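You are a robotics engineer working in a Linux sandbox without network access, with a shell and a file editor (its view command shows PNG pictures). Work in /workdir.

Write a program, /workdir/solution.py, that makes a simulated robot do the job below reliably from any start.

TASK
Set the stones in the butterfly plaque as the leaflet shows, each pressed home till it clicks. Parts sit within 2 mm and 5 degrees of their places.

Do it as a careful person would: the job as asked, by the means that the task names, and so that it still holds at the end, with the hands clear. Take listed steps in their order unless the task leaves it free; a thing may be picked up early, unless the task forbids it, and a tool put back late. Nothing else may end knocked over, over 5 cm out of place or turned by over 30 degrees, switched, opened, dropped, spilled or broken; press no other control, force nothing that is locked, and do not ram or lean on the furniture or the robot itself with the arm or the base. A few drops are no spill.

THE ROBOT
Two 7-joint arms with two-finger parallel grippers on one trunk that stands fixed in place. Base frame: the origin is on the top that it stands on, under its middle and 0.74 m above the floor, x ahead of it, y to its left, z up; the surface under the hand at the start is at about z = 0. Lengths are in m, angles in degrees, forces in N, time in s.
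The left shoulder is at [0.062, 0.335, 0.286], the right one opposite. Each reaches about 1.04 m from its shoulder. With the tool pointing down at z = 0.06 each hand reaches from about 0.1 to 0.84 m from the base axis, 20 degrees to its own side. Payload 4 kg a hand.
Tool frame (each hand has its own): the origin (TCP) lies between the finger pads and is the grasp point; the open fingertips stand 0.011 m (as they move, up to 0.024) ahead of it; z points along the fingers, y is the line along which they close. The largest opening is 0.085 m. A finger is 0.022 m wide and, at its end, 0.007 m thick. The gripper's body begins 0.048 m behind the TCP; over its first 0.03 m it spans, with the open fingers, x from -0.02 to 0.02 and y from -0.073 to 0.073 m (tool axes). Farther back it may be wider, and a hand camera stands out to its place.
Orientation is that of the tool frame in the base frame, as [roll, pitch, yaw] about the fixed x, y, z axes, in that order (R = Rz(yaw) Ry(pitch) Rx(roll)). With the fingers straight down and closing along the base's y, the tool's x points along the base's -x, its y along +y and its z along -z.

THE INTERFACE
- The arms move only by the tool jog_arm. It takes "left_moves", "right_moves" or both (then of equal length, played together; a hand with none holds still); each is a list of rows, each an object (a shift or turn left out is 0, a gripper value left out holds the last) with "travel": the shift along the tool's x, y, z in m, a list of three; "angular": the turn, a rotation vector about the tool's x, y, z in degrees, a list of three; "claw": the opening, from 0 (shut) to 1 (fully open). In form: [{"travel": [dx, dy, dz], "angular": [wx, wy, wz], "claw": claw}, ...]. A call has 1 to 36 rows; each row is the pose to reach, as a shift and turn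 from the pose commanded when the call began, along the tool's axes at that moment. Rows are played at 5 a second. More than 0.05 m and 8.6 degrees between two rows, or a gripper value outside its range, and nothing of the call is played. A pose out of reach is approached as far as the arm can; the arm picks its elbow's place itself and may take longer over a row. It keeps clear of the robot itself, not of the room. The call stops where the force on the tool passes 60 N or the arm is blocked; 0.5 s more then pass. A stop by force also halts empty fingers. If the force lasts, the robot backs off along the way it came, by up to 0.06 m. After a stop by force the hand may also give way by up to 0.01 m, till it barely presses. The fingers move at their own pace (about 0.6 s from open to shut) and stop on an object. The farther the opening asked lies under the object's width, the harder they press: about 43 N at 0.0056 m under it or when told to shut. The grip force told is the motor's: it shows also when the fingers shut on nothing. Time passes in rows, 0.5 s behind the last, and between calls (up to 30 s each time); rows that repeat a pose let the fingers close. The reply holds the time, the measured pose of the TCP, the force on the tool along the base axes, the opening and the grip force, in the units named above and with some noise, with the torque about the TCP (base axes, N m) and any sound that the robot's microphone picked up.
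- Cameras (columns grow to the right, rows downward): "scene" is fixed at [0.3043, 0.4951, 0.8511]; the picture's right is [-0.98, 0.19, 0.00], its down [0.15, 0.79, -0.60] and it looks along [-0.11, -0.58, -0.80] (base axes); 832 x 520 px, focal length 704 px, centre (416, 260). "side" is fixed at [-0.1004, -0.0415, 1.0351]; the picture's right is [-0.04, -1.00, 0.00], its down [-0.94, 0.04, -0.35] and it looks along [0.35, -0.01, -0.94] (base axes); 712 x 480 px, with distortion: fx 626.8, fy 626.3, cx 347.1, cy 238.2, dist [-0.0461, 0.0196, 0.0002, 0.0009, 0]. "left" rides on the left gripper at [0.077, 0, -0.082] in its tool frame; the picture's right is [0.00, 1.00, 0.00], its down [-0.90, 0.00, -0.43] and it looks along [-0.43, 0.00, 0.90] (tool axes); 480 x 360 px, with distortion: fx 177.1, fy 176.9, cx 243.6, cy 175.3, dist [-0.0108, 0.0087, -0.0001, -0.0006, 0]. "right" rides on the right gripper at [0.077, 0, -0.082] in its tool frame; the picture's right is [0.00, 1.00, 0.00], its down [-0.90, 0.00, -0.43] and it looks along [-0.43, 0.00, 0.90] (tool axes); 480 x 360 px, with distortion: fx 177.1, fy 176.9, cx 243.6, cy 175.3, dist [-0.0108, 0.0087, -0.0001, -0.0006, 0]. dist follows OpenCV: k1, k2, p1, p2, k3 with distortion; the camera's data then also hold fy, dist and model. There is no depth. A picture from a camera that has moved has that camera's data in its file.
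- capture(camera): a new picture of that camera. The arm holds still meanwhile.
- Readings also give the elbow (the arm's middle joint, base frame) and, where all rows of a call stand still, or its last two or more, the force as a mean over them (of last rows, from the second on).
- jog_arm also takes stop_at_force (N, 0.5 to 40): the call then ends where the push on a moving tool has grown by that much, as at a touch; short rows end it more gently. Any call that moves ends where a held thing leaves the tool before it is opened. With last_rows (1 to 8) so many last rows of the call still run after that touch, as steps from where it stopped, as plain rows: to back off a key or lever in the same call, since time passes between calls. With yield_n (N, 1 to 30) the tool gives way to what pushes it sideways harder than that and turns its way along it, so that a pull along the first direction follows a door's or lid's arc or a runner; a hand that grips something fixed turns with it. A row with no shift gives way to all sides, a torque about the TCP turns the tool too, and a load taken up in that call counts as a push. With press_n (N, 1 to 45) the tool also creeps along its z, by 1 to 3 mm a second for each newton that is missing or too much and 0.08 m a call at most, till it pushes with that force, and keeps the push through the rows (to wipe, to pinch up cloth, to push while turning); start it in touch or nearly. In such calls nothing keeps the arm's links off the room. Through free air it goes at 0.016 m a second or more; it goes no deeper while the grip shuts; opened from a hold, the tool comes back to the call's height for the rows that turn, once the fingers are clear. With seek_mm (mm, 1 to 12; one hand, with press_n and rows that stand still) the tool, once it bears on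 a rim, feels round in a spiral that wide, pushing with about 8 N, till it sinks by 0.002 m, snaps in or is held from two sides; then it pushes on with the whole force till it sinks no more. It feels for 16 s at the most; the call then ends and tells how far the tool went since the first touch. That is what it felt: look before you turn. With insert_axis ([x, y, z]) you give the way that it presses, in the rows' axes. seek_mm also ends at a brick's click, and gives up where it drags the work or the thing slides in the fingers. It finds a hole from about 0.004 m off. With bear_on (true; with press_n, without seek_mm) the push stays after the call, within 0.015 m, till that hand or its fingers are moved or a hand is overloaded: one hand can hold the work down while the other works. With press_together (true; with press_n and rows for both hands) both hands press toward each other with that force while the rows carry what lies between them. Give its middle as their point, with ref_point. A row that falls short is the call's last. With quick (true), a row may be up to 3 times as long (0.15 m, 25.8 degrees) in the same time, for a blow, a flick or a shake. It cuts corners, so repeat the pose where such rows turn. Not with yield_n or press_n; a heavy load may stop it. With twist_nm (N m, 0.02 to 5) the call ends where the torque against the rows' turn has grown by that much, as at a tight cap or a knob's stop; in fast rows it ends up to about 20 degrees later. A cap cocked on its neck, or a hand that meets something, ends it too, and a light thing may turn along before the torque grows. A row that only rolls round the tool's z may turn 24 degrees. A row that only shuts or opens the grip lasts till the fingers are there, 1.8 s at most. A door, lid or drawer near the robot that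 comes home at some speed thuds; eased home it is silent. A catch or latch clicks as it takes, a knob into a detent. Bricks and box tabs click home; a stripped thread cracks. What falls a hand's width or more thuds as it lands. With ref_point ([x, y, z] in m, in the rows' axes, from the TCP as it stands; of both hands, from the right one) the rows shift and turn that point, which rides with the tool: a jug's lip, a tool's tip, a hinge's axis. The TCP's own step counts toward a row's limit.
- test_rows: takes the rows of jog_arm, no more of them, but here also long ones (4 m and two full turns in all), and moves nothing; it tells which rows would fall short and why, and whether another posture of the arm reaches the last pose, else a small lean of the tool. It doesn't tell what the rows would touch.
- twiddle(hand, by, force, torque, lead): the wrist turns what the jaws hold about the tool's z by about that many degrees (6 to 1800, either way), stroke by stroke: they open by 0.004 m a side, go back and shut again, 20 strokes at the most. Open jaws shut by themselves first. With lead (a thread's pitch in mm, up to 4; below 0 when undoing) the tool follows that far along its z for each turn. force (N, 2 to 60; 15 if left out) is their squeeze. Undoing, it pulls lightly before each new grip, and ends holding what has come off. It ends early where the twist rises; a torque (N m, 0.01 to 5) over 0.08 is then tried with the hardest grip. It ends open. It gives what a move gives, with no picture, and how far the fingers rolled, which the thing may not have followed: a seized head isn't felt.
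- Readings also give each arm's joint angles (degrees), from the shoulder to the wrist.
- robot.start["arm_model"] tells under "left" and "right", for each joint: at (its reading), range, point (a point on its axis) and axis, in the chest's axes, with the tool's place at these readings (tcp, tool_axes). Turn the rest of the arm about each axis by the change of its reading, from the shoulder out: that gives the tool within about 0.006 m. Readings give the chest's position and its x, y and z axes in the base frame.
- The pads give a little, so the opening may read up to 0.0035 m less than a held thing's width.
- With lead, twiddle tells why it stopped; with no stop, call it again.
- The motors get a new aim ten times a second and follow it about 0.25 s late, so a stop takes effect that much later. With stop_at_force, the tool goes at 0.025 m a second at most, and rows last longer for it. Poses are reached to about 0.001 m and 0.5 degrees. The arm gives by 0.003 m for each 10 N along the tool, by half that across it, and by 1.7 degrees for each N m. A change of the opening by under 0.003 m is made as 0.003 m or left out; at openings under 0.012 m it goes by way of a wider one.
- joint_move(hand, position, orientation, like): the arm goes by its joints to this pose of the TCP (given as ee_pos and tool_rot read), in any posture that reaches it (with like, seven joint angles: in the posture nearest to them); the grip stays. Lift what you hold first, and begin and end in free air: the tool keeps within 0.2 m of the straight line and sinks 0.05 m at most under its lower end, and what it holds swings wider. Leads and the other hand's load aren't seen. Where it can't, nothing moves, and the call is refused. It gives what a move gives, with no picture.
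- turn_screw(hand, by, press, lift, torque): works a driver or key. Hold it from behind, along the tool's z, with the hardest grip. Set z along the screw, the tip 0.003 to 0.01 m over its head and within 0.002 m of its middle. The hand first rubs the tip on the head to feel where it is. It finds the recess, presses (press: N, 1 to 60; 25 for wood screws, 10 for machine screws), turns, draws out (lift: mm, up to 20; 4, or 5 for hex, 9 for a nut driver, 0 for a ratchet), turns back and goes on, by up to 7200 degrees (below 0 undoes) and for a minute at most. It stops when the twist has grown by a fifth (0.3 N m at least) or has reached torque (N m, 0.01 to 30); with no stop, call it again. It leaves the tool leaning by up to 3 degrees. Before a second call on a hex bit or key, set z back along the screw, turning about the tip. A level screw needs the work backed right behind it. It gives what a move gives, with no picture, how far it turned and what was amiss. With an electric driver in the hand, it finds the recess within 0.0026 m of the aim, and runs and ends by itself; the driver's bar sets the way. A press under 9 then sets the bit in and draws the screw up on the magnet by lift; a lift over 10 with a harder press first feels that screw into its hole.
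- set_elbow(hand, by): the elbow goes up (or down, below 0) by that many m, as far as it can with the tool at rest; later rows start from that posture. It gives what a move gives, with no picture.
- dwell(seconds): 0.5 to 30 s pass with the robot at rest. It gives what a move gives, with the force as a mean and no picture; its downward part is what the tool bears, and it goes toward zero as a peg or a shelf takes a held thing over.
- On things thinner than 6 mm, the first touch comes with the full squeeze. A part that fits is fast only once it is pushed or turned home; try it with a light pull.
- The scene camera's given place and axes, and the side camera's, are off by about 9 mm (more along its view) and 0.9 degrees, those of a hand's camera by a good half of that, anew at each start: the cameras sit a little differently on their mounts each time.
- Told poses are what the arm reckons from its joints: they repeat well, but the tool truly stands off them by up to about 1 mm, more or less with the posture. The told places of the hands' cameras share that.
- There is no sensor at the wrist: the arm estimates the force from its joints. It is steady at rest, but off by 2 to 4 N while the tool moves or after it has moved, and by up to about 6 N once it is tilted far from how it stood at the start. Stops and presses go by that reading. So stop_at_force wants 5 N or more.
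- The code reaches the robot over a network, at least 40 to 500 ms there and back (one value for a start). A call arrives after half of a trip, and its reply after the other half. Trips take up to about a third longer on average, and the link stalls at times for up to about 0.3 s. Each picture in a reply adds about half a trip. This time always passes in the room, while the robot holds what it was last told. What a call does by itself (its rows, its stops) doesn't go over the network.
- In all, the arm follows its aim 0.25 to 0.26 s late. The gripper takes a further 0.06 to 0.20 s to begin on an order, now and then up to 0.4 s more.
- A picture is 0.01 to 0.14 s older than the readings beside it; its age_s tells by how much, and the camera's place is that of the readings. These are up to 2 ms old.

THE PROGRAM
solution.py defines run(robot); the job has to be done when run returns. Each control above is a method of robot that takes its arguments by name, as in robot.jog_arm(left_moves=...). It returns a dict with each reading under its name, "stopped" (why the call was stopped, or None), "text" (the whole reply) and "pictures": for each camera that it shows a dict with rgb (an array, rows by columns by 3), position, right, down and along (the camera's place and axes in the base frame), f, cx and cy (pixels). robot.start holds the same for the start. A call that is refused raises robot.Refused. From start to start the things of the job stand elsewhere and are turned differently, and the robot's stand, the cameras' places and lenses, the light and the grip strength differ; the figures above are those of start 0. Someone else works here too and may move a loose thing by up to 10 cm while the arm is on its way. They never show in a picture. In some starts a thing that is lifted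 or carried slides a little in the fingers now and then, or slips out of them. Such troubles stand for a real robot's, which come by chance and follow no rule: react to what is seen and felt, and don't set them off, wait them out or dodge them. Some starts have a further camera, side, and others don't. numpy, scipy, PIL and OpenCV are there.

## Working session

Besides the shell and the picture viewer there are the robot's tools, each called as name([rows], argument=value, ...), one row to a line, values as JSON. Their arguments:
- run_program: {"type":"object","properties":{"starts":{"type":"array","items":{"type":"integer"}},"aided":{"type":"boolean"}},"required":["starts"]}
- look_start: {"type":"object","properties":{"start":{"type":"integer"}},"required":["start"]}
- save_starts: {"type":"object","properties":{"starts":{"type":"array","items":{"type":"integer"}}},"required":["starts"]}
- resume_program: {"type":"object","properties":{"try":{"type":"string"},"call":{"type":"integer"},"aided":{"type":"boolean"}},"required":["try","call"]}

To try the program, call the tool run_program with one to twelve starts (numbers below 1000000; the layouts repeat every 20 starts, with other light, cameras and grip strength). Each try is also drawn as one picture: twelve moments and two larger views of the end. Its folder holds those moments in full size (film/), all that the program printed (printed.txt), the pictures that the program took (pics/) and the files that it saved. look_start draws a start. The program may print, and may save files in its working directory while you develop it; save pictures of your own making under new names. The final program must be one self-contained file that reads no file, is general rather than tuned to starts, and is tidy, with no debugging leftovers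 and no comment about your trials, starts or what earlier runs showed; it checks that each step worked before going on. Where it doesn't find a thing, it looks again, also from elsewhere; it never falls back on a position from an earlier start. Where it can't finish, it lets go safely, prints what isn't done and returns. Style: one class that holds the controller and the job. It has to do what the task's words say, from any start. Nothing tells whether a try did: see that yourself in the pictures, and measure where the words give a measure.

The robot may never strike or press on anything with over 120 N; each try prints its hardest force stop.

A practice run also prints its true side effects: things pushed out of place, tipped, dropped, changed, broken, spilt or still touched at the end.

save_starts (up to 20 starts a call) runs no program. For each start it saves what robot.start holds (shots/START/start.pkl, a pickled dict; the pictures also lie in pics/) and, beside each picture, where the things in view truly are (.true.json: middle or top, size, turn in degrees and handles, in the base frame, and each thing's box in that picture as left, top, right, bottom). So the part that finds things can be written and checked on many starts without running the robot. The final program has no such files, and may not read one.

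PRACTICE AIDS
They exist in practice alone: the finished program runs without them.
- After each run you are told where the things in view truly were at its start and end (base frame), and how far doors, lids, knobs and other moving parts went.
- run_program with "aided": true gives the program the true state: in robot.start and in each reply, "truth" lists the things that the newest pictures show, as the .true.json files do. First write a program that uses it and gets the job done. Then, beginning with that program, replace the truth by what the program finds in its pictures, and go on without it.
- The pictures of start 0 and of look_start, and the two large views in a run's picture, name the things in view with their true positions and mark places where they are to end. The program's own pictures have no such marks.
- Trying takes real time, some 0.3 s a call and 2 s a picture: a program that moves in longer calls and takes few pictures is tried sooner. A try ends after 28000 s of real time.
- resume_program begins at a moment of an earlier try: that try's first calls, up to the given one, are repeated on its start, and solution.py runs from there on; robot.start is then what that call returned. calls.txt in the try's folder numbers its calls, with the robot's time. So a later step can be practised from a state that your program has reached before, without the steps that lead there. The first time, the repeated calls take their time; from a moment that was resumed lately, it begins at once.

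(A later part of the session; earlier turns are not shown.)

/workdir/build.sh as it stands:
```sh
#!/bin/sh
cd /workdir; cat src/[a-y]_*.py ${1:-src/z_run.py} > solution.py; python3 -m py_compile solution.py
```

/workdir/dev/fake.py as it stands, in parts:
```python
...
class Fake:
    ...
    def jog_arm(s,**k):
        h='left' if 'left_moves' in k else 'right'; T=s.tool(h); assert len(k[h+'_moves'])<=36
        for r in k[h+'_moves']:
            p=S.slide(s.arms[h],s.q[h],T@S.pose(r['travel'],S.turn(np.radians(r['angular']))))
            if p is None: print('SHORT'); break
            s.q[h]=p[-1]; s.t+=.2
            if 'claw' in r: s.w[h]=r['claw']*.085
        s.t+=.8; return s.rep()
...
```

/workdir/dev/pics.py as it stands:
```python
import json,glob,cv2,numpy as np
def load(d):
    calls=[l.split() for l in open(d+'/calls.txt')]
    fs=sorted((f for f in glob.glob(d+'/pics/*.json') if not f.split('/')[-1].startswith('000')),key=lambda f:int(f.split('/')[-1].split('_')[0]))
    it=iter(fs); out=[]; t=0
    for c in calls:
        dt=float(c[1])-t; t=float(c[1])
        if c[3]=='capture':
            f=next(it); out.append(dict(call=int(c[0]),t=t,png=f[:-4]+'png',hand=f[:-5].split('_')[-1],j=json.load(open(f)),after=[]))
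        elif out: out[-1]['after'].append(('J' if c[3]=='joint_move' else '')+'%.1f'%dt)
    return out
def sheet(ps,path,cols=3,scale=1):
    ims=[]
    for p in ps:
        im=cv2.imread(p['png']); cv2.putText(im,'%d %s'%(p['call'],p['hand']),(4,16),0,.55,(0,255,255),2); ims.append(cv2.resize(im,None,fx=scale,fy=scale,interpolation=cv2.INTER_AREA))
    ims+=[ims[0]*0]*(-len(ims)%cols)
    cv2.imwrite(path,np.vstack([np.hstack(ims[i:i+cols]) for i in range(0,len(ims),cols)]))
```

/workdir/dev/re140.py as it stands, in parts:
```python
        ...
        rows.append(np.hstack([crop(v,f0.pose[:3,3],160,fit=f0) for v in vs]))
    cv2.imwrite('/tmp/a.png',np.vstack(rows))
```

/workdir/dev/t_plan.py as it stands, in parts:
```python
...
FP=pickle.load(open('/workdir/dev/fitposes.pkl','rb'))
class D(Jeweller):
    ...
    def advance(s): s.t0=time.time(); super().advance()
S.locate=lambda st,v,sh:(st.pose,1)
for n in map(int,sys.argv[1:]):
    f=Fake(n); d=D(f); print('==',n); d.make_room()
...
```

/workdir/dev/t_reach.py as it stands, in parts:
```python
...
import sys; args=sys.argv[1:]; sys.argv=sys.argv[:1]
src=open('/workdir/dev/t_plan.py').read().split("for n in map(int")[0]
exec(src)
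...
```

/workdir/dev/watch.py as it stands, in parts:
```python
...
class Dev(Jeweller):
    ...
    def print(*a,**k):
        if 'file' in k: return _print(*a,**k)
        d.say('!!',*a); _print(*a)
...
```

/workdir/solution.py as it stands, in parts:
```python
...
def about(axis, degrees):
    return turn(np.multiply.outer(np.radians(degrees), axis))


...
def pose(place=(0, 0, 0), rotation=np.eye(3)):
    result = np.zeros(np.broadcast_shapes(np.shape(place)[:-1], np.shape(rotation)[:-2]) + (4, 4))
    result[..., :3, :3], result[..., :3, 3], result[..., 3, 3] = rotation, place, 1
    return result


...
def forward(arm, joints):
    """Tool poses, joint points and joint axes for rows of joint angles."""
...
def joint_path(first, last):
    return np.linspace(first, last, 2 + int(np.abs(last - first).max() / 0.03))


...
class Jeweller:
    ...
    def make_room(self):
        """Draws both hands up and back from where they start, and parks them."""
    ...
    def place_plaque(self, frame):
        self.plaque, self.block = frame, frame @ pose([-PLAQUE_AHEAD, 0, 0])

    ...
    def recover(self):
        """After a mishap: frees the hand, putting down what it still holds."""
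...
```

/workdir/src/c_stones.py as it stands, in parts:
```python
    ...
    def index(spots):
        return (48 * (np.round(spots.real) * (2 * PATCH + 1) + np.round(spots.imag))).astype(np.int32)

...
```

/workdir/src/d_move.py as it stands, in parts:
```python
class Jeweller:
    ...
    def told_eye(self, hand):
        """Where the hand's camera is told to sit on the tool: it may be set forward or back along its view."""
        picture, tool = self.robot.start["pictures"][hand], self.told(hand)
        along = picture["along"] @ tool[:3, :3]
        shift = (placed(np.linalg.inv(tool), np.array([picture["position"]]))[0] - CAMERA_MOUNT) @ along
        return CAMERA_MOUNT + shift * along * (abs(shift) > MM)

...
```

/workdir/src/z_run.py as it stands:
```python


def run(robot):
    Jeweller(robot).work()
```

View /workdir/runs/039_start140/film.png

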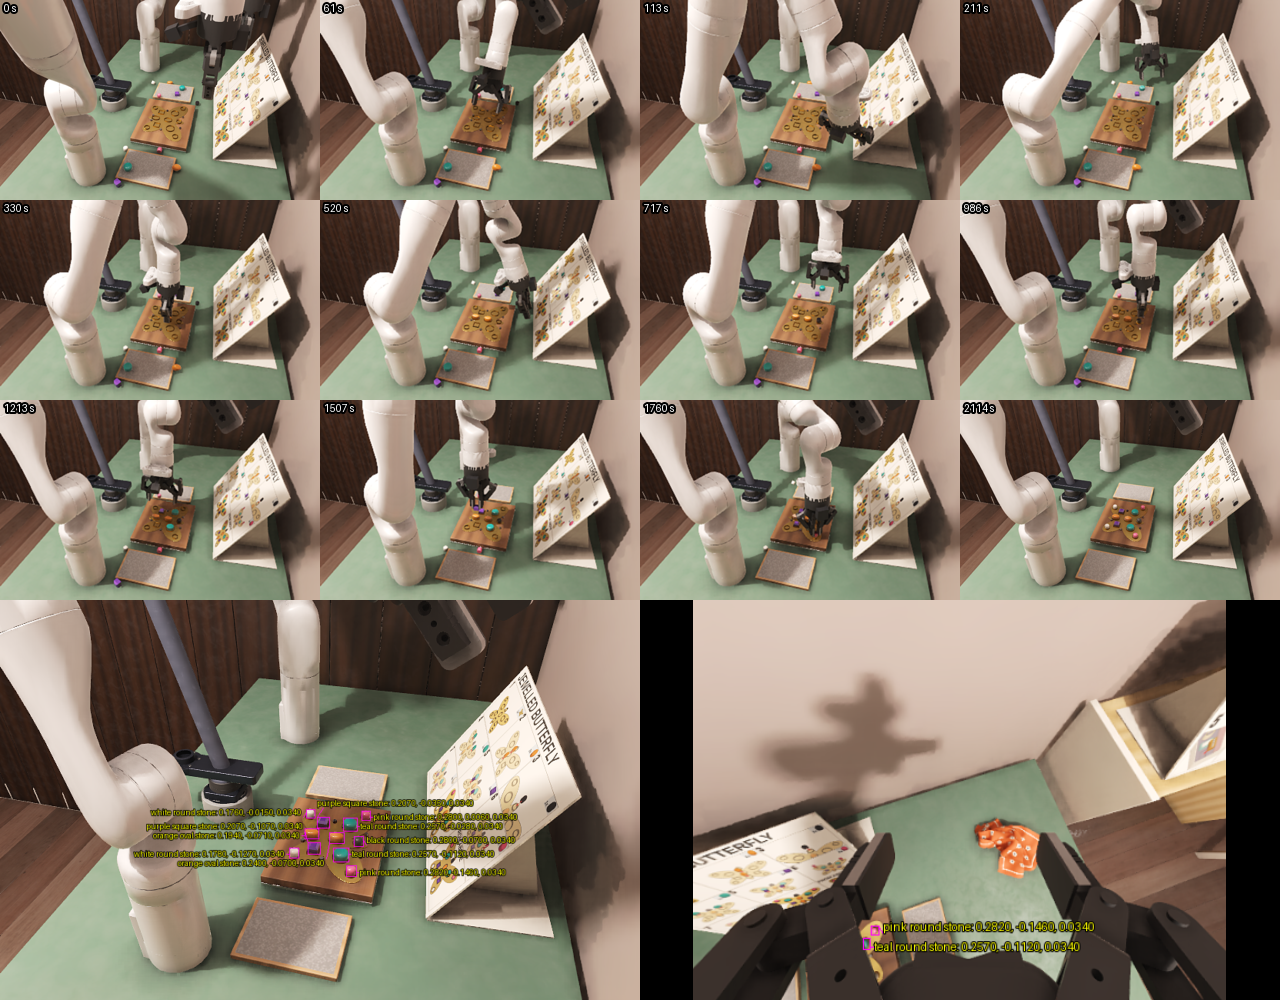

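run_program(starts=[150,151,152,153,154,155,156,157,158,159])

```text
start 150: the program ran to its end; ended at 973 s after 568 calls; force stops 0; side effects: none; picture: runs/040_start150/film.png
truly, at the start (base frame, m): black round stone middle [0.242, 0.194, 0.008], turned -179.0 degrees; orange oval stone middle [0.267, 0.095, 0.018], turned -87.0 degrees; orange oval stone middle [0.377, -0.359, 0.008], turned 69.0 degrees; teal round stone middle [0.338, 0.097, 0.018], turned 144.0 degrees; pink round stone middle [0.378, 0.099, 0.018], turned 87.0 degrees; purple square stone middle [0.359, 0.181, 0.018], turned -169.0 degrees; white round stone middle [0.242, 0.133, 0.018], turned 105.0 degrees; teal round stone middle [0.329, -0.226, 0.018], turned -128.0 degrees; pink round stone middle [0.211, -0.23, 0.008], turned -78.0 degrees; purple square stone middle [0.246, -0.262, 0.018], turned -143.0 degrees; white round stone middle [0.45, -0.244, 0.008], turned 87.0 degrees; butterfly plaque leaflet middle [0.595, -0.04, 0.133], turned -96.0 degrees; stone board middle [0.325, -0.271, 0.005], turned -87.0 degrees; butterfly plaque middle [0.331, -0.07, 0.027], turned -90.0 degrees; setting block middle [0.33, -0.07, 0.015], turned -90.0 degrees; stone board middle [0.314, 0.124, 0.005], turned -87.0 degrees
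truly, at the end (base frame, m): black round stone middle [0.38, -0.07, 0.034], turned -88.0 degrees; orange oval stone middle [0.34, -0.07, 0.034], turned -89.0 degrees; orange oval stone middle [0.294, -0.07, 0.034], turned -89.0 degrees; teal round stone middle [0.357, -0.112, 0.034], turned 153.0 degrees; pink round stone middle [0.381, -0.146, 0.034], turned 132.0 degrees; purple square stone middle [0.307, -0.106, 0.034], turned -180.0 degrees; white round stone middle [0.277, -0.126, 0.034], turned 134.0 degrees; teal round stone middle [0.357, -0.028, 0.034], turned -128.0 degrees; pink round stone middle [0.381, 0.006, 0.034], turned -35.0 degrees; purple square stone middle [0.307, -0.034, 0.034], turned -90.0 degrees; white round stone middle [0.277, -0.014, 0.034], turned 157.0 degrees
All the stones are set.

start 151: the program ran to its end; ended at 751 s after 469 calls; force stops 0; side effects: none; picture: runs/040_start151/film.png
truly, at the start (base frame, m): black round stone middle [0.233, 0.297, 0.018], turned 89.0 degrees; orange oval stone middle [0.219, 0.214, 0.018], turned 23.0 degrees; orange oval stone middle [0.347, -0.217, 0.018], turned -37.0 degrees; teal round stone middle [0.279, 0.272, 0.018], turned -85.0 degrees; pink round stone middle [0.326, 0.209, 0.018], turned -63.0 degrees; purple square stone middle [0.343, 0.249, 0.018], turned 30.0 degrees; white round stone middle [0.284, 0.22, 0.018], turned -85.0 degrees; teal round stone middle [0.286, -0.131, 0.018], turned -177.0 degrees; pink round stone middle [0.335, -0.137, 0.018], turned -77.0 degrees; purple square stone middle [0.237, -0.241, 0.011], turned 17.0 degrees; white round stone middle [0.229, -0.17, 0.018], turned 23.0 degrees; butterfly plaque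 leaflet middle [0.543, 0.046, 0.133], turned -85.0 degrees; stone board middle [0.275, -0.169, 0.005], turned -89.0 degrees; stone board middle [0.281, 0.246, 0.005], turned -85.0 degrees; butterfly plaque middle [0.281, 0.03, 0.027], turned -90.0 degrees; setting block middle [0.28, 0.03, 0.015], turned -90.0 degrees
truly, at the end (base frame, m): black round stone middle [0.33, 0.029, 0.034], turned 122.0 degrees; orange oval stone middle [0.244, 0.029, 0.034], turned 91.0 degrees; orange oval stone middle [0.29, 0.029, 0.034], turned -89.0 degrees; teal round stone middle [0.307, 0.071, 0.034], turned -27.0 degrees; pink round stone middle [0.331, 0.105, 0.034], turned -4.0 degrees; purple square stone middle [0.257, 0.065, 0.034], turned -1.0 degrees; white round stone middle [0.226, -0.027, 0.034], turned -118.0 degrees; teal round stone middle [0.306, -0.013, 0.034], turned -151.0 degrees; pink round stone middle [0.33, -0.047, 0.034], turned -57.0 degrees; purple square stone middle [0.256, -0.007, 0.034], turned 180.0 degrees; white round stone middle [0.227, 0.085, 0.034], turned 36.0 degrees
All the stones are set.

start 152: the program ran to its end; ended at 1143 s after 662 calls; force stops 0; side effects: none; picture: runs/040_start152/film.png
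truly, at the start (base frame, m): black round stone middle [0.305, 0.206, 0.018], turned 167.0 degrees; orange oval stone middle [0.207, 0.192, 0.018], turned -44.0 degrees; orange oval stone middle [0.187, -0.255, 0.009], turned -82.0 degrees; teal round stone middle [0.193, 0.261, 0.018], turned 115.0 degrees; pink round stone middle [0.341, 0.191, 0.018], turned -112.0 degrees; purple square stone middle [0.325, 0.306, 0.008], turned -95.0 degrees; white round stone middle [0.394, 0.245, 0.008], turned 66.0 degrees; teal round stone middle [0.248, -0.163, 0.018], turned -175.0 degrees; pink round stone middle [0.35, -0.152, 0.018], turned -4.0 degrees; purple square stone middle [0.321, -0.234, 0.018], turned -139.0 degrees; white round stone middle [0.152, -0.173, 0.008], turned -90.0 degrees; butterfly plaque leaflet middle [0.562, -0.006, 0.133], turned -89.0 degrees; stone board middle [0.28, -0.195, 0.005], turned -89.0 degrees; stone board middle [0.27, 0.235, 0.005], turned -90.0 degrees; butterfly plaque middle [0.281, 0.03, 0.027], turned -90.0 degrees; setting block middle [0.28, 0.03, 0.015], turned -90.0 degrees
truly, at the end (base frame, m): black round stone middle [0.33, 0.03, 0.034], turned 179.0 degrees; orange oval stone middle [0.244, 0.03, 0.034], turned -89.0 degrees; orange oval stone middle [0.29, 0.03, 0.034], turned -89.0 degrees; teal round stone middle [0.307, -0.012, 0.034], turned 136.0 degrees; pink round stone middle [0.331, -0.046, 0.034], turned -95.0 degrees; purple square stone middle [0.257, 0.066, 0.034], turned -90.0 degrees; white round stone middle [0.227, 0.086, 0.034], turned -57.0 degrees; teal round stone middle [0.307, 0.072, 0.034], turned -145.0 degrees; pink round stone middle [0.331, 0.106, 0.034], turned 102.0 degrees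; purple square stone middle [0.257, -0.006, 0.034], turned -90.0 degrees; white round stone middle [0.227, -0.026, 0.034], turned -153.0 degrees
Step 8: stopped in row 4 (right hand): the held thing left the tool; the commanded pose is now the measured one
All the stones are set.

start 153: the program ran to its end; ended at 1063 s after 610 calls; force stops 0; side effects: none; picture: runs/040_start153/film.png
truly, at the start (base frame, m): black round stone middle [0.291, 0.241, 0.008], turned 170.0 degrees; orange oval stone middle [0.249, 0.128, 0.018], turned 162.0 degrees; orange oval stone middle [0.265, -0.269, 0.018], turned 126.0 degrees; teal round stone middle [0.409, 0.137, 0.013], turned 87.0 degrees; pink round stone middle [0.322, 0.129, 0.018], turned 113.0 degrees; purple square stone middle [0.371, 0.126, 0.018], turned -90.0 degrees; white round stone middle [0.334, 0.066, 0.008], turned -2.0 degrees; teal round stone middle [0.364, -0.293, 0.018], turned -65.0 degrees; pink round stone middle [0.293, -0.346, 0.008], turned -17.0 degrees; purple square stone middle [0.371, -0.202, 0.009], turned 149.0 degrees; white round stone middle [0.411, -0.225, 0.008], turned -39.0 degrees; butterfly plaque leaflet middle [0.595, -0.122, 0.133], turned -91.0 degrees; stone board middle [0.32, -0.275, 0.005], turned -90.0 degrees; butterfly plaque middle [0.331, -0.07, 0.027], turned -90.0 degrees; setting block middle [0.33, -0.07, 0.015], turned -90.0 degrees; headscarf middle [0.488, -0.568, 0.026], its own corners [[0.567, -0.513, 0.005], [0.534, -0.589, 0.012], [0.444, -0.708, 0.003], [0.41, -0.52, 0.001]], 26% lying open
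truly, at the end (base frame, m): black round stone middle [0.381, -0.07, 0.034], turned -42.0 degrees; orange oval stone middle [0.341, -0.07, 0.034], turned 92.0 degrees; orange oval stone middle [0.295, -0.07, 0.034], turned 91.0 degrees; teal round stone middle [0.358, -0.028, 0.034], turned 51.0 degrees; pink round stone middle [0.382, -0.146, 0.034], turned 110.0 degrees; purple square stone middle [0.308, -0.034, 0.034], turned -90.0 degrees; white round stone middle [0.278, -0.014, 0.034], turned 112.0 degrees; teal round stone middle [0.358, -0.112, 0.034], turned -11.0 degrees; pink round stone middle [0.382, 0.006, 0.034], turned 133.0 degrees; purple square stone middle [0.308, -0.106, 0.034], turned -90.0 degrees; white round stone middle [0.278, -0.126, 0.034], turned -8.0 degrees
Step 2: the orange stone is not where it was seen
All the stones are set.

start 154: the program ran to its end; ended at 1116 s after 546 calls; force stops 0; side effects: none; picture: runs/040_start154/film.png
truly, at the start (base frame, m): black round stone middle [0.402, 0.158, 0.008], turned 113.0 degrees; orange oval stone middle [0.246, 0.143, 0.018], turned 100.0 degrees; orange oval stone middle [0.3, -0.27, 0.018], turned -126.0 degrees; teal round stone middle [0.308, 0.205, 0.018], turned -83.0 degrees; pink round stone middle [0.36, 0.181, 0.018], turned -13.0 degrees; purple square stone middle [0.396, 0.209, 0.013], turned 45.0 degrees; white round stone middle [0.401, 0.124, 0.008], turned -110.0 degrees; teal round stone middle [0.384, -0.249, 0.018], turned 126.0 degrees; pink round stone middle [0.355, -0.147, 0.008], turned 2.0 degrees; purple square stone middle [0.259, -0.231, 0.018], turned -76.0 degrees; white round stone middle [0.245, -0.329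, 0.008], turned -9.0 degrees; butterfly plaque leaflet middle [0.574, 0.01, 0.133], turned -98.0 degrees; butterfly plaque middle [0.331, -0.02, 0.027], turned -90.0 degrees; stone board middle [0.311, 0.179, 0.005], turned -83.0 degrees; setting block middle [0.33, -0.02, 0.015], turned -90.0 degrees; stone board middle [0.32, -0.225, 0.005], turned -90.0 degrees
truly, at the end (base frame, m): black round stone middle [0.379, -0.02, 0.034], turned 29.0 degrees; orange oval stone middle [0.293, -0.02, 0.034], turned 91.0 degrees; orange oval stone middle [0.339, -0.02, 0.034], turned -89.0 degrees; teal round stone middle [0.356, 0.022, 0.034], turned -121.0 degrees; pink round stone middle [0.38, -0.096, 0.034], turned 25.0 degrees; purple square stone middle [0.306, -0.056, 0.034], turned 90.0 degrees; white round stone middle [0.276, 0.036, 0.034], turned -110.0 degrees; teal round stone middle [0.356, -0.062, 0.034], turned 174.0 degrees; pink round stone middle [0.38, 0.056, 0.034], turned -66.0 degrees; purple square stone middle [0.306, 0.016, 0.034], turned -91.0 degrees; white round stone middle [0.276, -0.076, 0.034], turned 37.0 degrees
All the stones are set.

start 155: the program ran to its end; ended at 1267 s after 689 calls; force stops 0; side effects: none; picture: runs/040_start155/film.png
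truly, at the start (base frame, m): black round stone middle [0.281, 0.219, 0.008], turned 71.0 degrees; orange oval stone middle [0.261, 0.342, 0.018], turned 92.0 degrees; orange oval stone middle [0.337, -0.122, 0.018], turned -38.0 degrees; teal round stone middle [0.359, 0.301, 0.013], turned -82.0 degrees; pink round stone middle [0.314, 0.218, 0.008], turned 13.0 degrees; purple square stone middle [0.197, 0.316, 0.018], turned -130.0 degrees; white round stone middle [0.202, 0.214, 0.008], turned 178.0 degrees; teal round stone middle [0.255, -0.098, 0.018], turned 140.0 degrees; pink round stone middle [0.294, -0.231, 0.008], turned -171.0 degrees; purple square stone middle [0.209, -0.056, 0.013], turned -51.0 degrees; white round stone middle [0.391, -0.176, 0.008], turned 91.0 degrees; butterfly plaque leaflet middle [0.537, 0.051, 0.133], turned -94.0 degrees; stone board middle [0.27, -0.125, 0.005], turned -90.0 degrees; stone board middle [0.27, 0.285, 0.005], turned -90.0 degrees; butterfly plaque middle [0.281, 0.08, 0.027], turned -90.0 degrees; setting block middle [0.28, 0.08, 0.015], turned -90.0 degrees
truly, at the end (base frame, m): black round stone middle [0.33, 0.081, 0.034], turned 44.0 degrees; orange oval stone middle [0.29, 0.081, 0.034], turned 91.0 degrees; orange oval stone middle [0.244, 0.081, 0.034], turned -89.0 degrees; teal round stone middle [0.307, 0.039, 0.034], turned -24.0 degrees; pink round stone middle [0.331, 0.005, 0.034], turned 38.0 degrees; purple square stone middle [0.257, 0.045, 0.034], turned -89.0 degrees; white round stone middle [0.227, 0.025, 0.034], turned 176.0 degrees; teal round stone middle [0.306, 0.123, 0.034], turned -143.0 degrees; pink round stone middle [0.33, 0.157, 0.034], turned -89.0 degrees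; purple square stone middle [0.256, 0.117, 0.034], turned 0.0 degrees; white round stone middle [0.226, 0.137, 0.034], turned 94.0 degrees
Step 3: the black stone can't be made out under the hand
All the stones are set.

start 156: the program ran to its end; ended at 2436 s after 1256 calls; force stops 0; side effects: fly tip r on the floor; picture: runs/040_start156/film.png
truly, at the start (base frame, m): black round stone middle [0.212, 0.177, 0.018], turned 156.0 degrees; orange oval stone middle [0.158, 0.14, 0.018], turned 139.0 degrees; orange oval stone middle [0.149, -0.172, 0.018], turned 32.0 degrees; teal round stone middle [0.227, 0.212, 0.018], turned -91.0 degrees; pink round stone middle [0.119, 0.246, 0.008], turned -11.0 degrees; purple square stone middle [0.248, 0.134, 0.018], turned 86.0 degrees; white round stone middle [0.32, 0.261, 0.008], turned 141.0 degrees; teal round stone middle [0.225, -0.22, 0.018], turned -106.0 degrees; pink round stone middle [0.333, -0.171, 0.008], turned 94.0 degrees; purple square stone middle [0.282, -0.217, 0.018], turned 26.0 degrees; white round stone middle [0.167, -0.272, 0.018], turned 96.0 degrees; butterfly plaque leaflet middle [0.476, 0.034, 0.133], turned -101.0 degrees; stone board middle [0.226, 0.186, 0.005], turned -91.0 degrees; stone board middle [0.218, -0.221, 0.005], turned -87.0 degrees; headscarf middle [0.388, -0.518, 0.026], its own corners [[0.467, -0.463, 0.005], [0.434, -0.539, 0.012], [0.344, -0.658, 0.003], [0.31, -0.47, 0.001]], 26% lying open; butterfly plaque middle [0.231, -0.02, 0.027], turned -90.0 degrees
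truly, at the end (base frame, m): black round stone middle [0.279, -0.02, 0.034], turned 164.0 degrees; orange oval stone middle [0.239, -0.02, 0.034], turned 91.0 degrees; orange oval stone middle [0.193, -0.02, 0.034], turned 91.0 degrees; teal round stone middle [0.256, -0.062, 0.034], turned -101.0 degrees; pink round stone middle [0.28, 0.056, 0.034], turned -91.0 degrees; purple square stone middle [0.206, 0.016, 0.034], turned 89.0 degrees; white round stone middle [0.32, 0.261, 0.008], turned 141.0 degrees; teal round stone middle [0.256, 0.022, 0.034], turned -118.0 degrees; pink round stone middle [0.248, -0.864, -0.732], turned 61.0 degrees; purple square stone middle [0.206, -0.056, 0.034], turned 90.0 degrees; white round stone middle [0.167, -0.272, 0.018], turned 96.0 degrees
Step 8: stopped (left hand): the held thing left the tool; the commanded pose is now the measured one
Trying another way: the left hand is off by 6 mm and 1 degrees
Step 9: no pink stone is in sight
Step 9: the pink stone is not where it was seen
Step 9: the pink stone is not where it was seen
Step 9: the pink stone is not where it was seen
Step 9: the pink stone is not where it was seen
Step 9: the pink stone is not where it was seen
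Step 9: the pink stone is not where it was seen
Step 9: the pink stone is not where it was seen
Step 9: the pink stone is not where it was seen
Step 9: the pink stone is not where it was seen
Step 9: the pink stone is not where it was seen
Step 9: the pink stone is not where it was seen
Step 9: the pink stone is not where it was seen
Step 9: the pink stone is not where it was seen
Step 9: the pink stone is not where it was seen
Step 9: the pink stone is not where it was seen
Not set: pink, white, white

start 157: the program ran to its end; ended at 917 s after 518 calls; force stops 0; side effects: none; picture: runs/040_start157/film.png
truly, at the start (base frame, m): black round stone middle [0.398, 0.247, 0.018], turned -177.0 degrees; orange oval stone middle [0.227, 0.246, 0.012], turned 46.0 degrees; orange oval stone middle [0.256, -0.085, 0.018], turned 78.0 degrees; teal round stone middle [0.35, 0.317, 0.018], turned -175.0 degrees; pink round stone middle [0.272, 0.311, 0.018], turned -90.0 degrees; purple square stone middle [0.276, 0.342, 0.018], turned 4.0 degrees; white round stone middle [0.334, 0.205, 0.008], turned 146.0 degrees; teal round stone middle [0.32, -0.099, 0.018], turned -90.0 degrees; pink round stone middle [0.411, -0.073, 0.008], turned -115.0 degrees; purple square stone middle [0.262, -0.16, 0.018], turned 113.0 degrees; white round stone middle [0.399, -0.145, 0.018], turned -137.0 degrees; stone board middle [0.32, 0.285, 0.005], turned -90.0 degrees; stone board middle [0.32, -0.125, 0.005], turned -90.0 degrees; butterfly plaque leaflet middle [0.608, 0.111, 0.133], turned -92.0 degrees; butterfly plaque middle [0.331, 0.08, 0.027], turned -90.0 degrees; setting block middle [0.33, 0.08, 0.015], turned -90.0 degrees
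truly, at the end (base frame, m): black round stone middle [0.38, 0.079, 0.034], turned -150.0 degrees; orange oval stone middle [0.34, 0.08, 0.034], turned -90.0 degrees; orange oval stone middle [0.294, 0.081, 0.034], turned 91.0 degrees; teal round stone middle [0.356, 0.038, 0.034], turned -163.0 degrees; pink round stone middle [0.379, 0.003, 0.034], turned -67.0 degrees; purple square stone middle [0.306, 0.044, 0.034], turned -1.0 degrees; white round stone middle [0.276, 0.025, 0.034], turned 105.0 degrees; teal round stone middle [0.357, 0.122, 0.034], turned -142.0 degrees; pink round stone middle [0.382, 0.155, 0.034], turned -85.0 degrees; purple square stone middle [0.307, 0.116, 0.034], turned 179.0 degrees; white round stone middle [0.277, 0.137, 0.034], turned -128.0 degrees
All the stones are set.

start 158: the program ran to its end; ended at 1544 s after 745 calls; force stops 0; side effects: none; picture: runs/040_start158/film.png
truly, at the start (base frame, m): black round stone middle [0.367, 0.073, 0.008], turned 94.0 degrees; orange oval stone middle [0.34, 0.016, 0.011], turned 82.0 degrees; orange oval stone middle [0.188, -0.285, 0.009], turned 113.0 degrees; teal round stone middle [0.213, 0.151, 0.013], turned -100.0 degrees; pink round stone middle [0.352, 0.152, 0.008], turned 41.0 degrees; purple square stone middle [0.285, 0.105, 0.018], turned -15.0 degrees; white round stone middle [0.25, 0.019, 0.008], turned 35.0 degrees; teal round stone middle [0.306, -0.319, 0.018], turned 27.0 degrees; pink round stone middle [0.173, -0.383, 0.008], turned 114.0 degrees; purple square stone middle [0.255, -0.372, 0.018], turned -90.0 degrees; white round stone middle [0.251, -0.293, 0.008], turned 122.0 degrees; headscarf middle [0.438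, -0.618, 0.026], its own corners [[0.517, -0.563, 0.005], [0.484, -0.639, 0.012], [0.394, -0.758, 0.003], [0.36, -0.57, 0.001]], 26% lying open; butterfly plaque leaflet middle [0.551, -0.2, 0.133], turned -88.0 degrees; butterfly plaque middle [0.281, -0.12, 0.027], turned -90.0 degrees; setting block middle [0.28, -0.12, 0.015], turned -90.0 degrees; stone board middle [0.27, 0.085, 0.005], turned -90.0 degrees
truly, at the end (base frame, m): black round stone middle [0.33, -0.121, 0.034], turned 37.0 degrees; orange oval stone middle [0.244, -0.121, 0.034], turned 91.0 degrees; orange oval stone middle [0.29, -0.121, 0.034], turned -89.0 degrees; teal round stone middle [0.307, -0.163, 0.034], turned -78.0 degrees; pink round stone middle [0.331, -0.045, 0.034], turned 44.0 degrees; purple square stone middle [0.257, -0.157, 0.034], turned 90.0 degrees; white round stone middle [0.227, -0.065, 0.034], turned 67.0 degrees; teal round stone middle [0.307, -0.079, 0.034], turned 50.0 degrees; pink round stone middle [0.331, -0.197, 0.034], turned -90.0 degrees; purple square stone middle [0.257, -0.085, 0.034], turned 180.0 degrees; white round stone middle [0.227, -0.177, 0.034], turned -126.0 degrees
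Step 7: stopped in row 8 (left hand): the held thing left the tool; the commanded pose is now the measured one
All the stones are set.

start 159: the program ran to its end; ended at 1128 s after 641 calls; force stops 0; side effects: none; picture: runs/040_start159/film.png
truly, at the start (base frame, m): black round stone middle [0.197, 0.136, 0.008], turned 92.0 degrees; orange oval stone middle [0.222, 0.083, 0.009], turned -76.0 degrees; orange oval stone middle [0.392, -0.199, 0.008], turned 82.0 degrees; teal round stone middle [0.413, 0.167, 0.014], turned 116.0 degrees; pink round stone middle [0.269, 0.184, 0.018], turned 71.0 degrees; purple square stone middle [0.295, 0.058, 0.008], turned 25.0 degrees; white round stone middle [0.29, 0.115, 0.018], turned -173.0 degrees; teal round stone middle [0.27, -0.31, 0.018], turned -108.0 degrees; pink round stone middle [0.303, -0.238, 0.018], turned 117.0 degrees; purple square stone middle [0.386, -0.343, 0.013], turned -32.0 degrees; white round stone middle [0.232, -0.269, 0.008], turned 104.0 degrees; butterfly plaque leaflet middle [0.586, -0.019, 0.133], turned -87.0 degrees; headscarf middle [0.488, -0.568, 0.026], its own corners [[0.567, -0.513, 0.005], [0.534, -0.589, 0.012], [0.444, -0.707, 0.003], [0.41, -0.52, 0.001]], 26% lying open; stone board middle [0.322, 0.136, 0.005], turned -95.0 degrees; butterfly plaque middle [0.331, -0.07, 0.027], turned -90.0 degrees; setting block middle [0.33, -0.07, 0.015], turned -90.0 degrees
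truly, at the end (base frame, m): black round stone middle [0.38, -0.07, 0.034], turned 67.0 degrees; orange oval stone middle [0.294, -0.071, 0.034], turned -88.0 degrees; orange oval stone middle [0.34, -0.07, 0.034], turned 92.0 degrees; teal round stone middle [0.357, -0.028, 0.034], turned 80.0 degrees; pink round stone middle [0.382, -0.146, 0.034], turned 63.0 degrees; purple square stone middle [0.307, -0.035, 0.034], turned -180.0 degrees; white round stone middle [0.277, -0.127, 0.034], turned -155.0 degrees; teal round stone middle [0.357, -0.112, 0.034], turned -23.0 degrees; pink round stone middle [0.381, 0.006, 0.034], turned 166.0 degrees; purple square stone middle [0.307, -0.107, 0.034], turned 0.0 degrees; white round stone middle [0.277, -0.015, 0.034], turned 55.0 degrees
Step 6: stopped (left hand): the held thing left the tool; the commanded pose is now the measured one
All the stones are set.
```

```bash
cd /workdir && export OMP_NUM_THREADS=1 OPENBLAS_NUM_THREADS=1 && cat > /tmp/l.py <<'E'
import sys; sys.path[:0]=['/workdir','/workdir/dev']
from pics import *
np.set_printoptions(suppress=True,precision=3,linewidth=200)
P=load('runs/040_start156')
ov=[p['call'] for p in P if p['j']['position'][2]>.3]; print(ov)
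c=[x for x in ov if x>100][0]
Q=[p for p in P if c-50<p['call']<=c+4]
for p in Q: print(p['call'],p['t'],p['hand'],np.array(p['j']['position']),np.array(p['j']['along']),' '.join(p['after']))
i=[p['call'] for p in P].index(c)
sheet(P[i-5:i+1],'/tmp/a.png')
E
python /tmp/l.py
```

```text
[10, 12, 49, 363, 490, 543, 596, 646, 695, 745, 793, 846, 898, 946, 995, 1051, 1097, 1149, 1200]
334 635.5 left [ 0.332 -0.146  0.138] [-0.001 -0.428 -0.904] 2.9 J6.9 2.1
338 647.6 left [ 0.361 -0.238  0.105] [-0.619  0.358 -0.699] 2.9
340 650.6 left [ 0.246 -0.229  0.105] [-0.007  0.711 -0.703] 5.0 J4.9 1.3
344 662.0 left [ 0.226 -0.184  0.123] [ 0.645  0.075 -0.76 ] 1.4 2.5 1.3 1.3 2.7 J3.8 J4.0 J3.9 J1.5 1.3 1.5 3.0 J2.7 J2.5 1.3 J2.8 J2.5 1.3
363 703.5 right [ 0.364 -0.041  0.382] [-0.416  0.111 -0.902] J5.7 1.4
366 710.7 right [ 0.139 -0.142  0.228] [-0.002  0.183 -0.983] J3.4 1.3
```

View /workdir/runs/040_start156/film.png

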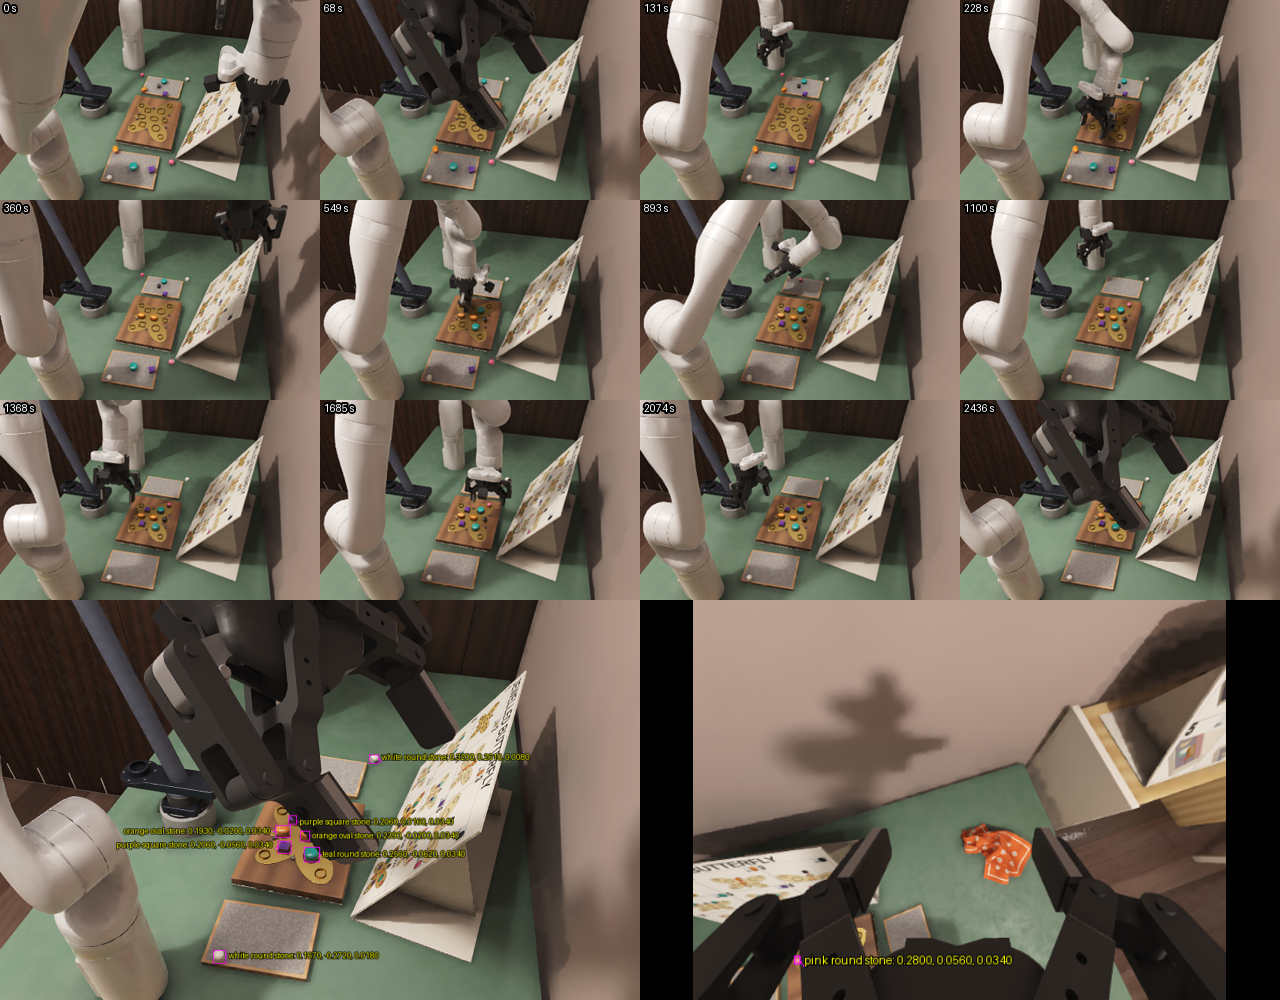

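```bash
cd /workdir && export OMP_NUM_THREADS=1 OPENBLAS_NUM_THREADS=1 && cat > /tmp/pr.py <<'E'
def run(robot):
    s=robot.start
    print({k:s[k] for k in ('left_ee_pos','left_tool_rot','left_opening','left_joint angles','stopped')})
    print(s['text'][-400:])
E
cp /tmp/pr.py solution.py; sed -n 344,355p runs/040_start156/calls.txt
cat > dev/t_carry.py <<'E'
"""planner check: how high and how long stones are carried"""
import sys; args=sys.argv[1:]; sys.argv=sys.argv[:1]
src=open('/workdir/dev/t_plan.py').read().split("for n in map(int")[0]
exec(src)
import io,contextlib
C=[]
class F2(Fake):
    job=None
    def note(s,h,q0,t0):
        if s.job is not None and s.job.held is not None and s.cur is not None:
            z=forward(s.arms[h],joint_path(q0,s.q[h]))[0][:,2,3]; s.cur.append((s.t-t0,z.mean(),z.max()))
    def jog_arm(s,**k):
        h='left' if 'left_moves' in k else 'right'; q,t=s.q[h].copy(),s.t; r=super().jog_arm(**k); s.note(h,q,t); return r
    def joint_move(s,hand,**k):
        q,t=s.q[hand].copy(),s.t; r=super().joint_move(hand,**k); s.note(hand,q,t); return r
class D2(D):
    def travel(s,*a):
        s.robot.cur=[]; super().travel(*a)
        if s.held is not None and s.robot.cur:
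            c=np.array(s.robot.cur); C.append((s.mode,c[:,0].sum(),c[:,0]@c[:,1]/c[:,0].sum(),c[:,2].max(),n,s.done))
        s.robot.cur=None
    def put_down(s): s.mode=0; super().put_down()
    def insert(s,w): s.mode=1; return super().insert(w)
for n in map(int,args):
    f=F2(n); f.cur=None; d=D2(f); f.job=d; d.make_room(); t0=time.time()
    for t in f.T:
        c=np.array(t['centre']); nm=t['name']
        if nm in('setting block','butterfly plaque'): d.place_plaque(pose([c[0]+.001,c[1],0],about(Z,t['yaw']+90)))
        if nm=='stone board': d.boards.append(pose([c[0],c[1],0],about(Z,t['yaw']+90)))
        if nm.endswith('leaflet'): d.leaflet=pose([c[0],c[1],0],about(Z,t['yaw']+90))@pose([-.097,0,0])
    d.loose=[Record(kind=k,pose=p,measured=False,expected=None,doubtful=False,id=i) for i,(k,p) in enumerate(FP[n])]
    tr=0; err=[]
    with contextlib.redirect_stdout(io.StringIO()):
      while d.done<11 and tr<6:
        k=d.done; tr+=1
        try: d.recover(); d.advance()
        except RuntimeError as e: err.append(str(e)); d.mishaps+=1
        tr*=k==d.done; d.mishaps=max(d.mishaps,tr-2)
    print(n,'done',d.done,'t',round(f.t),'cpu %.0f'%(time.time()-t0),err,' '.join('%s%.0fs/%.0f'%('ps'[c[0]],c[1],c[3]*100) for c in C if c[4]==n),flush=True)
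A=np.array(C)
for m in (0,1):
    B=A[A[:,0]==m]; print('ps'[m],len(B),'secs %.0f'%B[:,1].sum(),'mean z %.3f'%(B[:,1]@B[:,2]/B[:,1].sum()),'max z >.12: %d >.15: %d >.2: %d'%tuple((B[:,3]>z).sum() for z in(.12,.15,.2)))
E
python -c "
import pickle; print(list(pickle.load(open('/workdir/dev/fitposes.pkl','rb'))))"
```

```text
344 662.0 s capture
345 663.4 s jog_arm
346 665.9 s jog_arm
347 667.2 s jog_arm
348 668.5 s jog_arm
349 671.2 s jog_arm
350 675.0 s joint_move
351 679.0 s joint_move
352 682.9 s joint_move
353 684.4 s joint_move
354 685.7 s jog_arm
355 687.2 s jog_arm
[0, 1, 2, 3, 4, 5, 6, 7, 8, 9]
```

resume_program(try="040_start156", call=353)

```text
start 156: the program ran to its end; ended at 684 s after 0 calls; force stops 0; side effects: none; picture: runs/041_start156/film.png
truly, at the start (base frame, m): black round stone middle [0.212, 0.177, 0.018], turned 156.0 degrees; orange oval stone middle [0.158, 0.14, 0.018], turned 139.0 degrees; orange oval stone middle [0.149, -0.172, 0.018], turned 32.0 degrees; teal round stone middle [0.227, 0.212, 0.018], turned -91.0 degrees; pink round stone middle [0.119, 0.246, 0.008], turned -11.0 degrees; purple square stone middle [0.248, 0.134, 0.018], turned 86.0 degrees; white round stone middle [0.32, 0.261, 0.008], turned 141.0 degrees; teal round stone middle [0.225, -0.22, 0.018], turned -106.0 degrees; pink round stone middle [0.333, -0.171, 0.008], turned 94.0 degrees; purple square stone middle [0.282, -0.217, 0.018], turned 26.0 degrees; white round stone middle [0.167, -0.272, 0.018], turned 96.0 degrees; butterfly plaque leaflet middle [0.476, 0.034, 0.133], turned -101.0 degrees; stone board middle [0.226, 0.186, 0.005], turned -91.0 degrees; stone board middle [0.218, -0.221, 0.005], turned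 -87.0 degrees; headscarf middle [0.388, -0.518, 0.026], its own corners [[0.467, -0.463, 0.005], [0.434, -0.539, 0.012], [0.344, -0.658, 0.003], [0.31, -0.47, 0.001]], 26% lying open; butterfly plaque middle [0.231, -0.02, 0.027], turned -90.0 degrees
truly, at the end (base frame, m): black round stone middle [0.279, -0.02, 0.034], turned 163.0 degrees; orange oval stone middle [0.239, -0.02, 0.034], turned 91.0 degrees; orange oval stone middle [0.193, -0.021, 0.034], turned 91.0 degrees; teal round stone middle [0.256, -0.062, 0.034], turned -101.0 degrees; pink round stone middle [0.119, 0.246, 0.008], turned -11.0 degrees; purple square stone middle [0.206, 0.015, 0.034], turned 89.0 degrees; white round stone middle [0.32, 0.261, 0.008], turned 141.0 degrees; teal round stone middle [0.256, 0.022, 0.034], turned -119.0 degrees; pink round stone middle [0.483, -0.25, 0.008], turned -105.0 degrees; purple square stone middle [0.206, -0.057, 0.034], turned 90.0 degrees; white round stone middle [0.167, -0.272, 0.018], turned 96.0 degrees; butterfly plaque leaflet middle [0.476, 0.034, 0.133], turned -101.0 degrees; butterfly plaque middle [0.23, -0.02, 0.027], turned -90.0 degrees; setting block middle [0.23, -0.02, 0.015], turned -90.0 degrees; stone board middle [0.218, -0.221, 0.005], turned -87.0 degrees
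{'left_ee_pos': [0.341, -0.1416, 0.3975], 'left_tool_rot': [-163.1, -51.9, -46.6], 'left_opening': 0.0, 'left_joint angles': [78.7, 10.7, -2.9, 101.6, 61.2, 50.4, -77.3], 'stopped': 'stopped (left hand): the held thing left the tool; the commanded pose is now the measured one'}
: [0.49, 0.06, 0.65]
right_opening: 0.0851
right_gripper_force: 0.2
right_joint angles: [-17.0, -22.0, 0.6, 94.9, 0.5, 65.0, -0.4]
right_elbow: [-0.0922, -0.2891, 0.676]
chest position: [-0.0, -0.0001, 0.2859]
chest axes: [[1.0, -0.0001, -0.0001], [0.0001, 1.0, 0.0002], [0.0001, -0.0002, 1.0]]
heard: thud
stopped (left hand): the held thing left the tool; the commanded pose is now the measured one
```

```bash
cd /workdir && ./build.sh && cmp solution.py dev/solution_v036.py && echo restored && export OMP_NUM_THREADS=1 OPENBLAS_NUM_THREADS=1 && timeout 570 python dev/t_carry.py 0 1 2 3 4 5 6 7 8 9 2>&1 | tee /tmp/carry0.txt
```

```text
restored
0 done 11 t 704 cpu 92 [] p2s/8 s2s/9 p5s/7 s3s/9 p5s/11 p3s/6 s5s/13 s2s/9 p2s/7 s3s/9 s2s/9 p2s/7 p15s/26 s2s/9 s2s/9 p10s/6 p16s/11 s5s/13 p9s/10 p7s/10 s7s/13 p2s/6 s2s/9
1 done 11 t 484 cpu 39 [] s2s/9 p3s/6 p9s/10 s2s/9 p10s/7 p9s/13 s5s/13 p5s/10 s3s/9 s2s/9 s3s/9 s2s/9 s2s/9 s5s/13 s2s/9 p2s/6 s5s/13
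2 done 11 t 612 cpu 61 [] p4s/6 p15s/16 s3s/9 s5s/13 p11s/17 p16s/16 s3s/9 s2s/9 p6s/11 s4s/13 s2s/9 s2s/9 s5s/13 s3s/9 p10s/10 p5s/16 s2s/9 p11s/9 p7s/10 s4s/13
3 done 11 t 507 cpu 47 [] p2s/7 s2s/9 p7s/10 p3s/6 s5s/9 s2s/9 p2s/7 s2s/9 s2s/9 s5s/13 p2s/7 s5s/9 p2s/8 s5s/13 s8s/19 s2s/9 s6s/13
4 done 11 t 589 cpu 84 [] s2s/9 p5s/7 p3s/7 s7s/13 p7s/17 p4s/11 s4s/13 s4s/13 p2s/7 s2s/9 p4s/7 s2s/9 s3s/9 s2s/9 p10s/7 p14s/11 s2s/9 p15s/14 p3s/6 s5s/13 s2s/9
5 done 8 t 314 cpu 25 ['no pink stone is in sight', 'no pink stone is in sight', 'no pink stone is in sight', 'no pink stone is in sight', 'no pink stone is in sight', 'no pink stone is in sight'] s2s/9 p7s/10 s6s/13 s2s/9 s2s/9 p2s/7 s3s/9 s2s/9 s2s/9 s4s/13
6 done 11 t 491 cpu 36 [] p5s/10 s5s/13 s2s/9 s2s/9 p5s/7 s5s/13 s2s/9 s2s/9 s6s/13 p12s/17 s2s/9 s5s/13 p5s/6 p12s/16 s2s/9 p9s/10 s3s/9
7 done 11 t 576 cpu 58 [] s9s/11 p6s/11 s2s/9 p13s/13 s2s/9 s2s/9 p5s/10 s2s/9 s2s/9 p11s/11 p11s/27 s2s/9 p6s/11 p3s/7 s2s/9 p5s/8 p15s/11 s5s/13 s2s/9 s5s/9
8 done 11 t 687 cpu 47 [] p11s/10 p11s/16 s3s/9 p6s/16 s2s/9 s2s/9 s3s/9 p2s/7 s2s/9 p2s/7 s2s/9 p11s/11 p13s/10 s7s/9 s2s/9 s5s/13 s2s/9 p10s/16 s8s/13
9 done 11 t 598 cpu 71 [] s3s/9 p14s/16 p12s/27 s7s/9 p13s/11 p11s/17 s2s/9 p3s/7 s5s/13 p10s/7 p15s/12 s2s/9 s2s/9 s3s/9 s8s/13 s2s/9 s5s/13 p13s/16 s2s/9
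p 76 secs 576 mean z 0.088 max z >.12: 19 >.15: 16 >.2: 3
s 107 secs 358 mean z 0.093 max z >.12: 30 >.15: 1 >.2: 0
```

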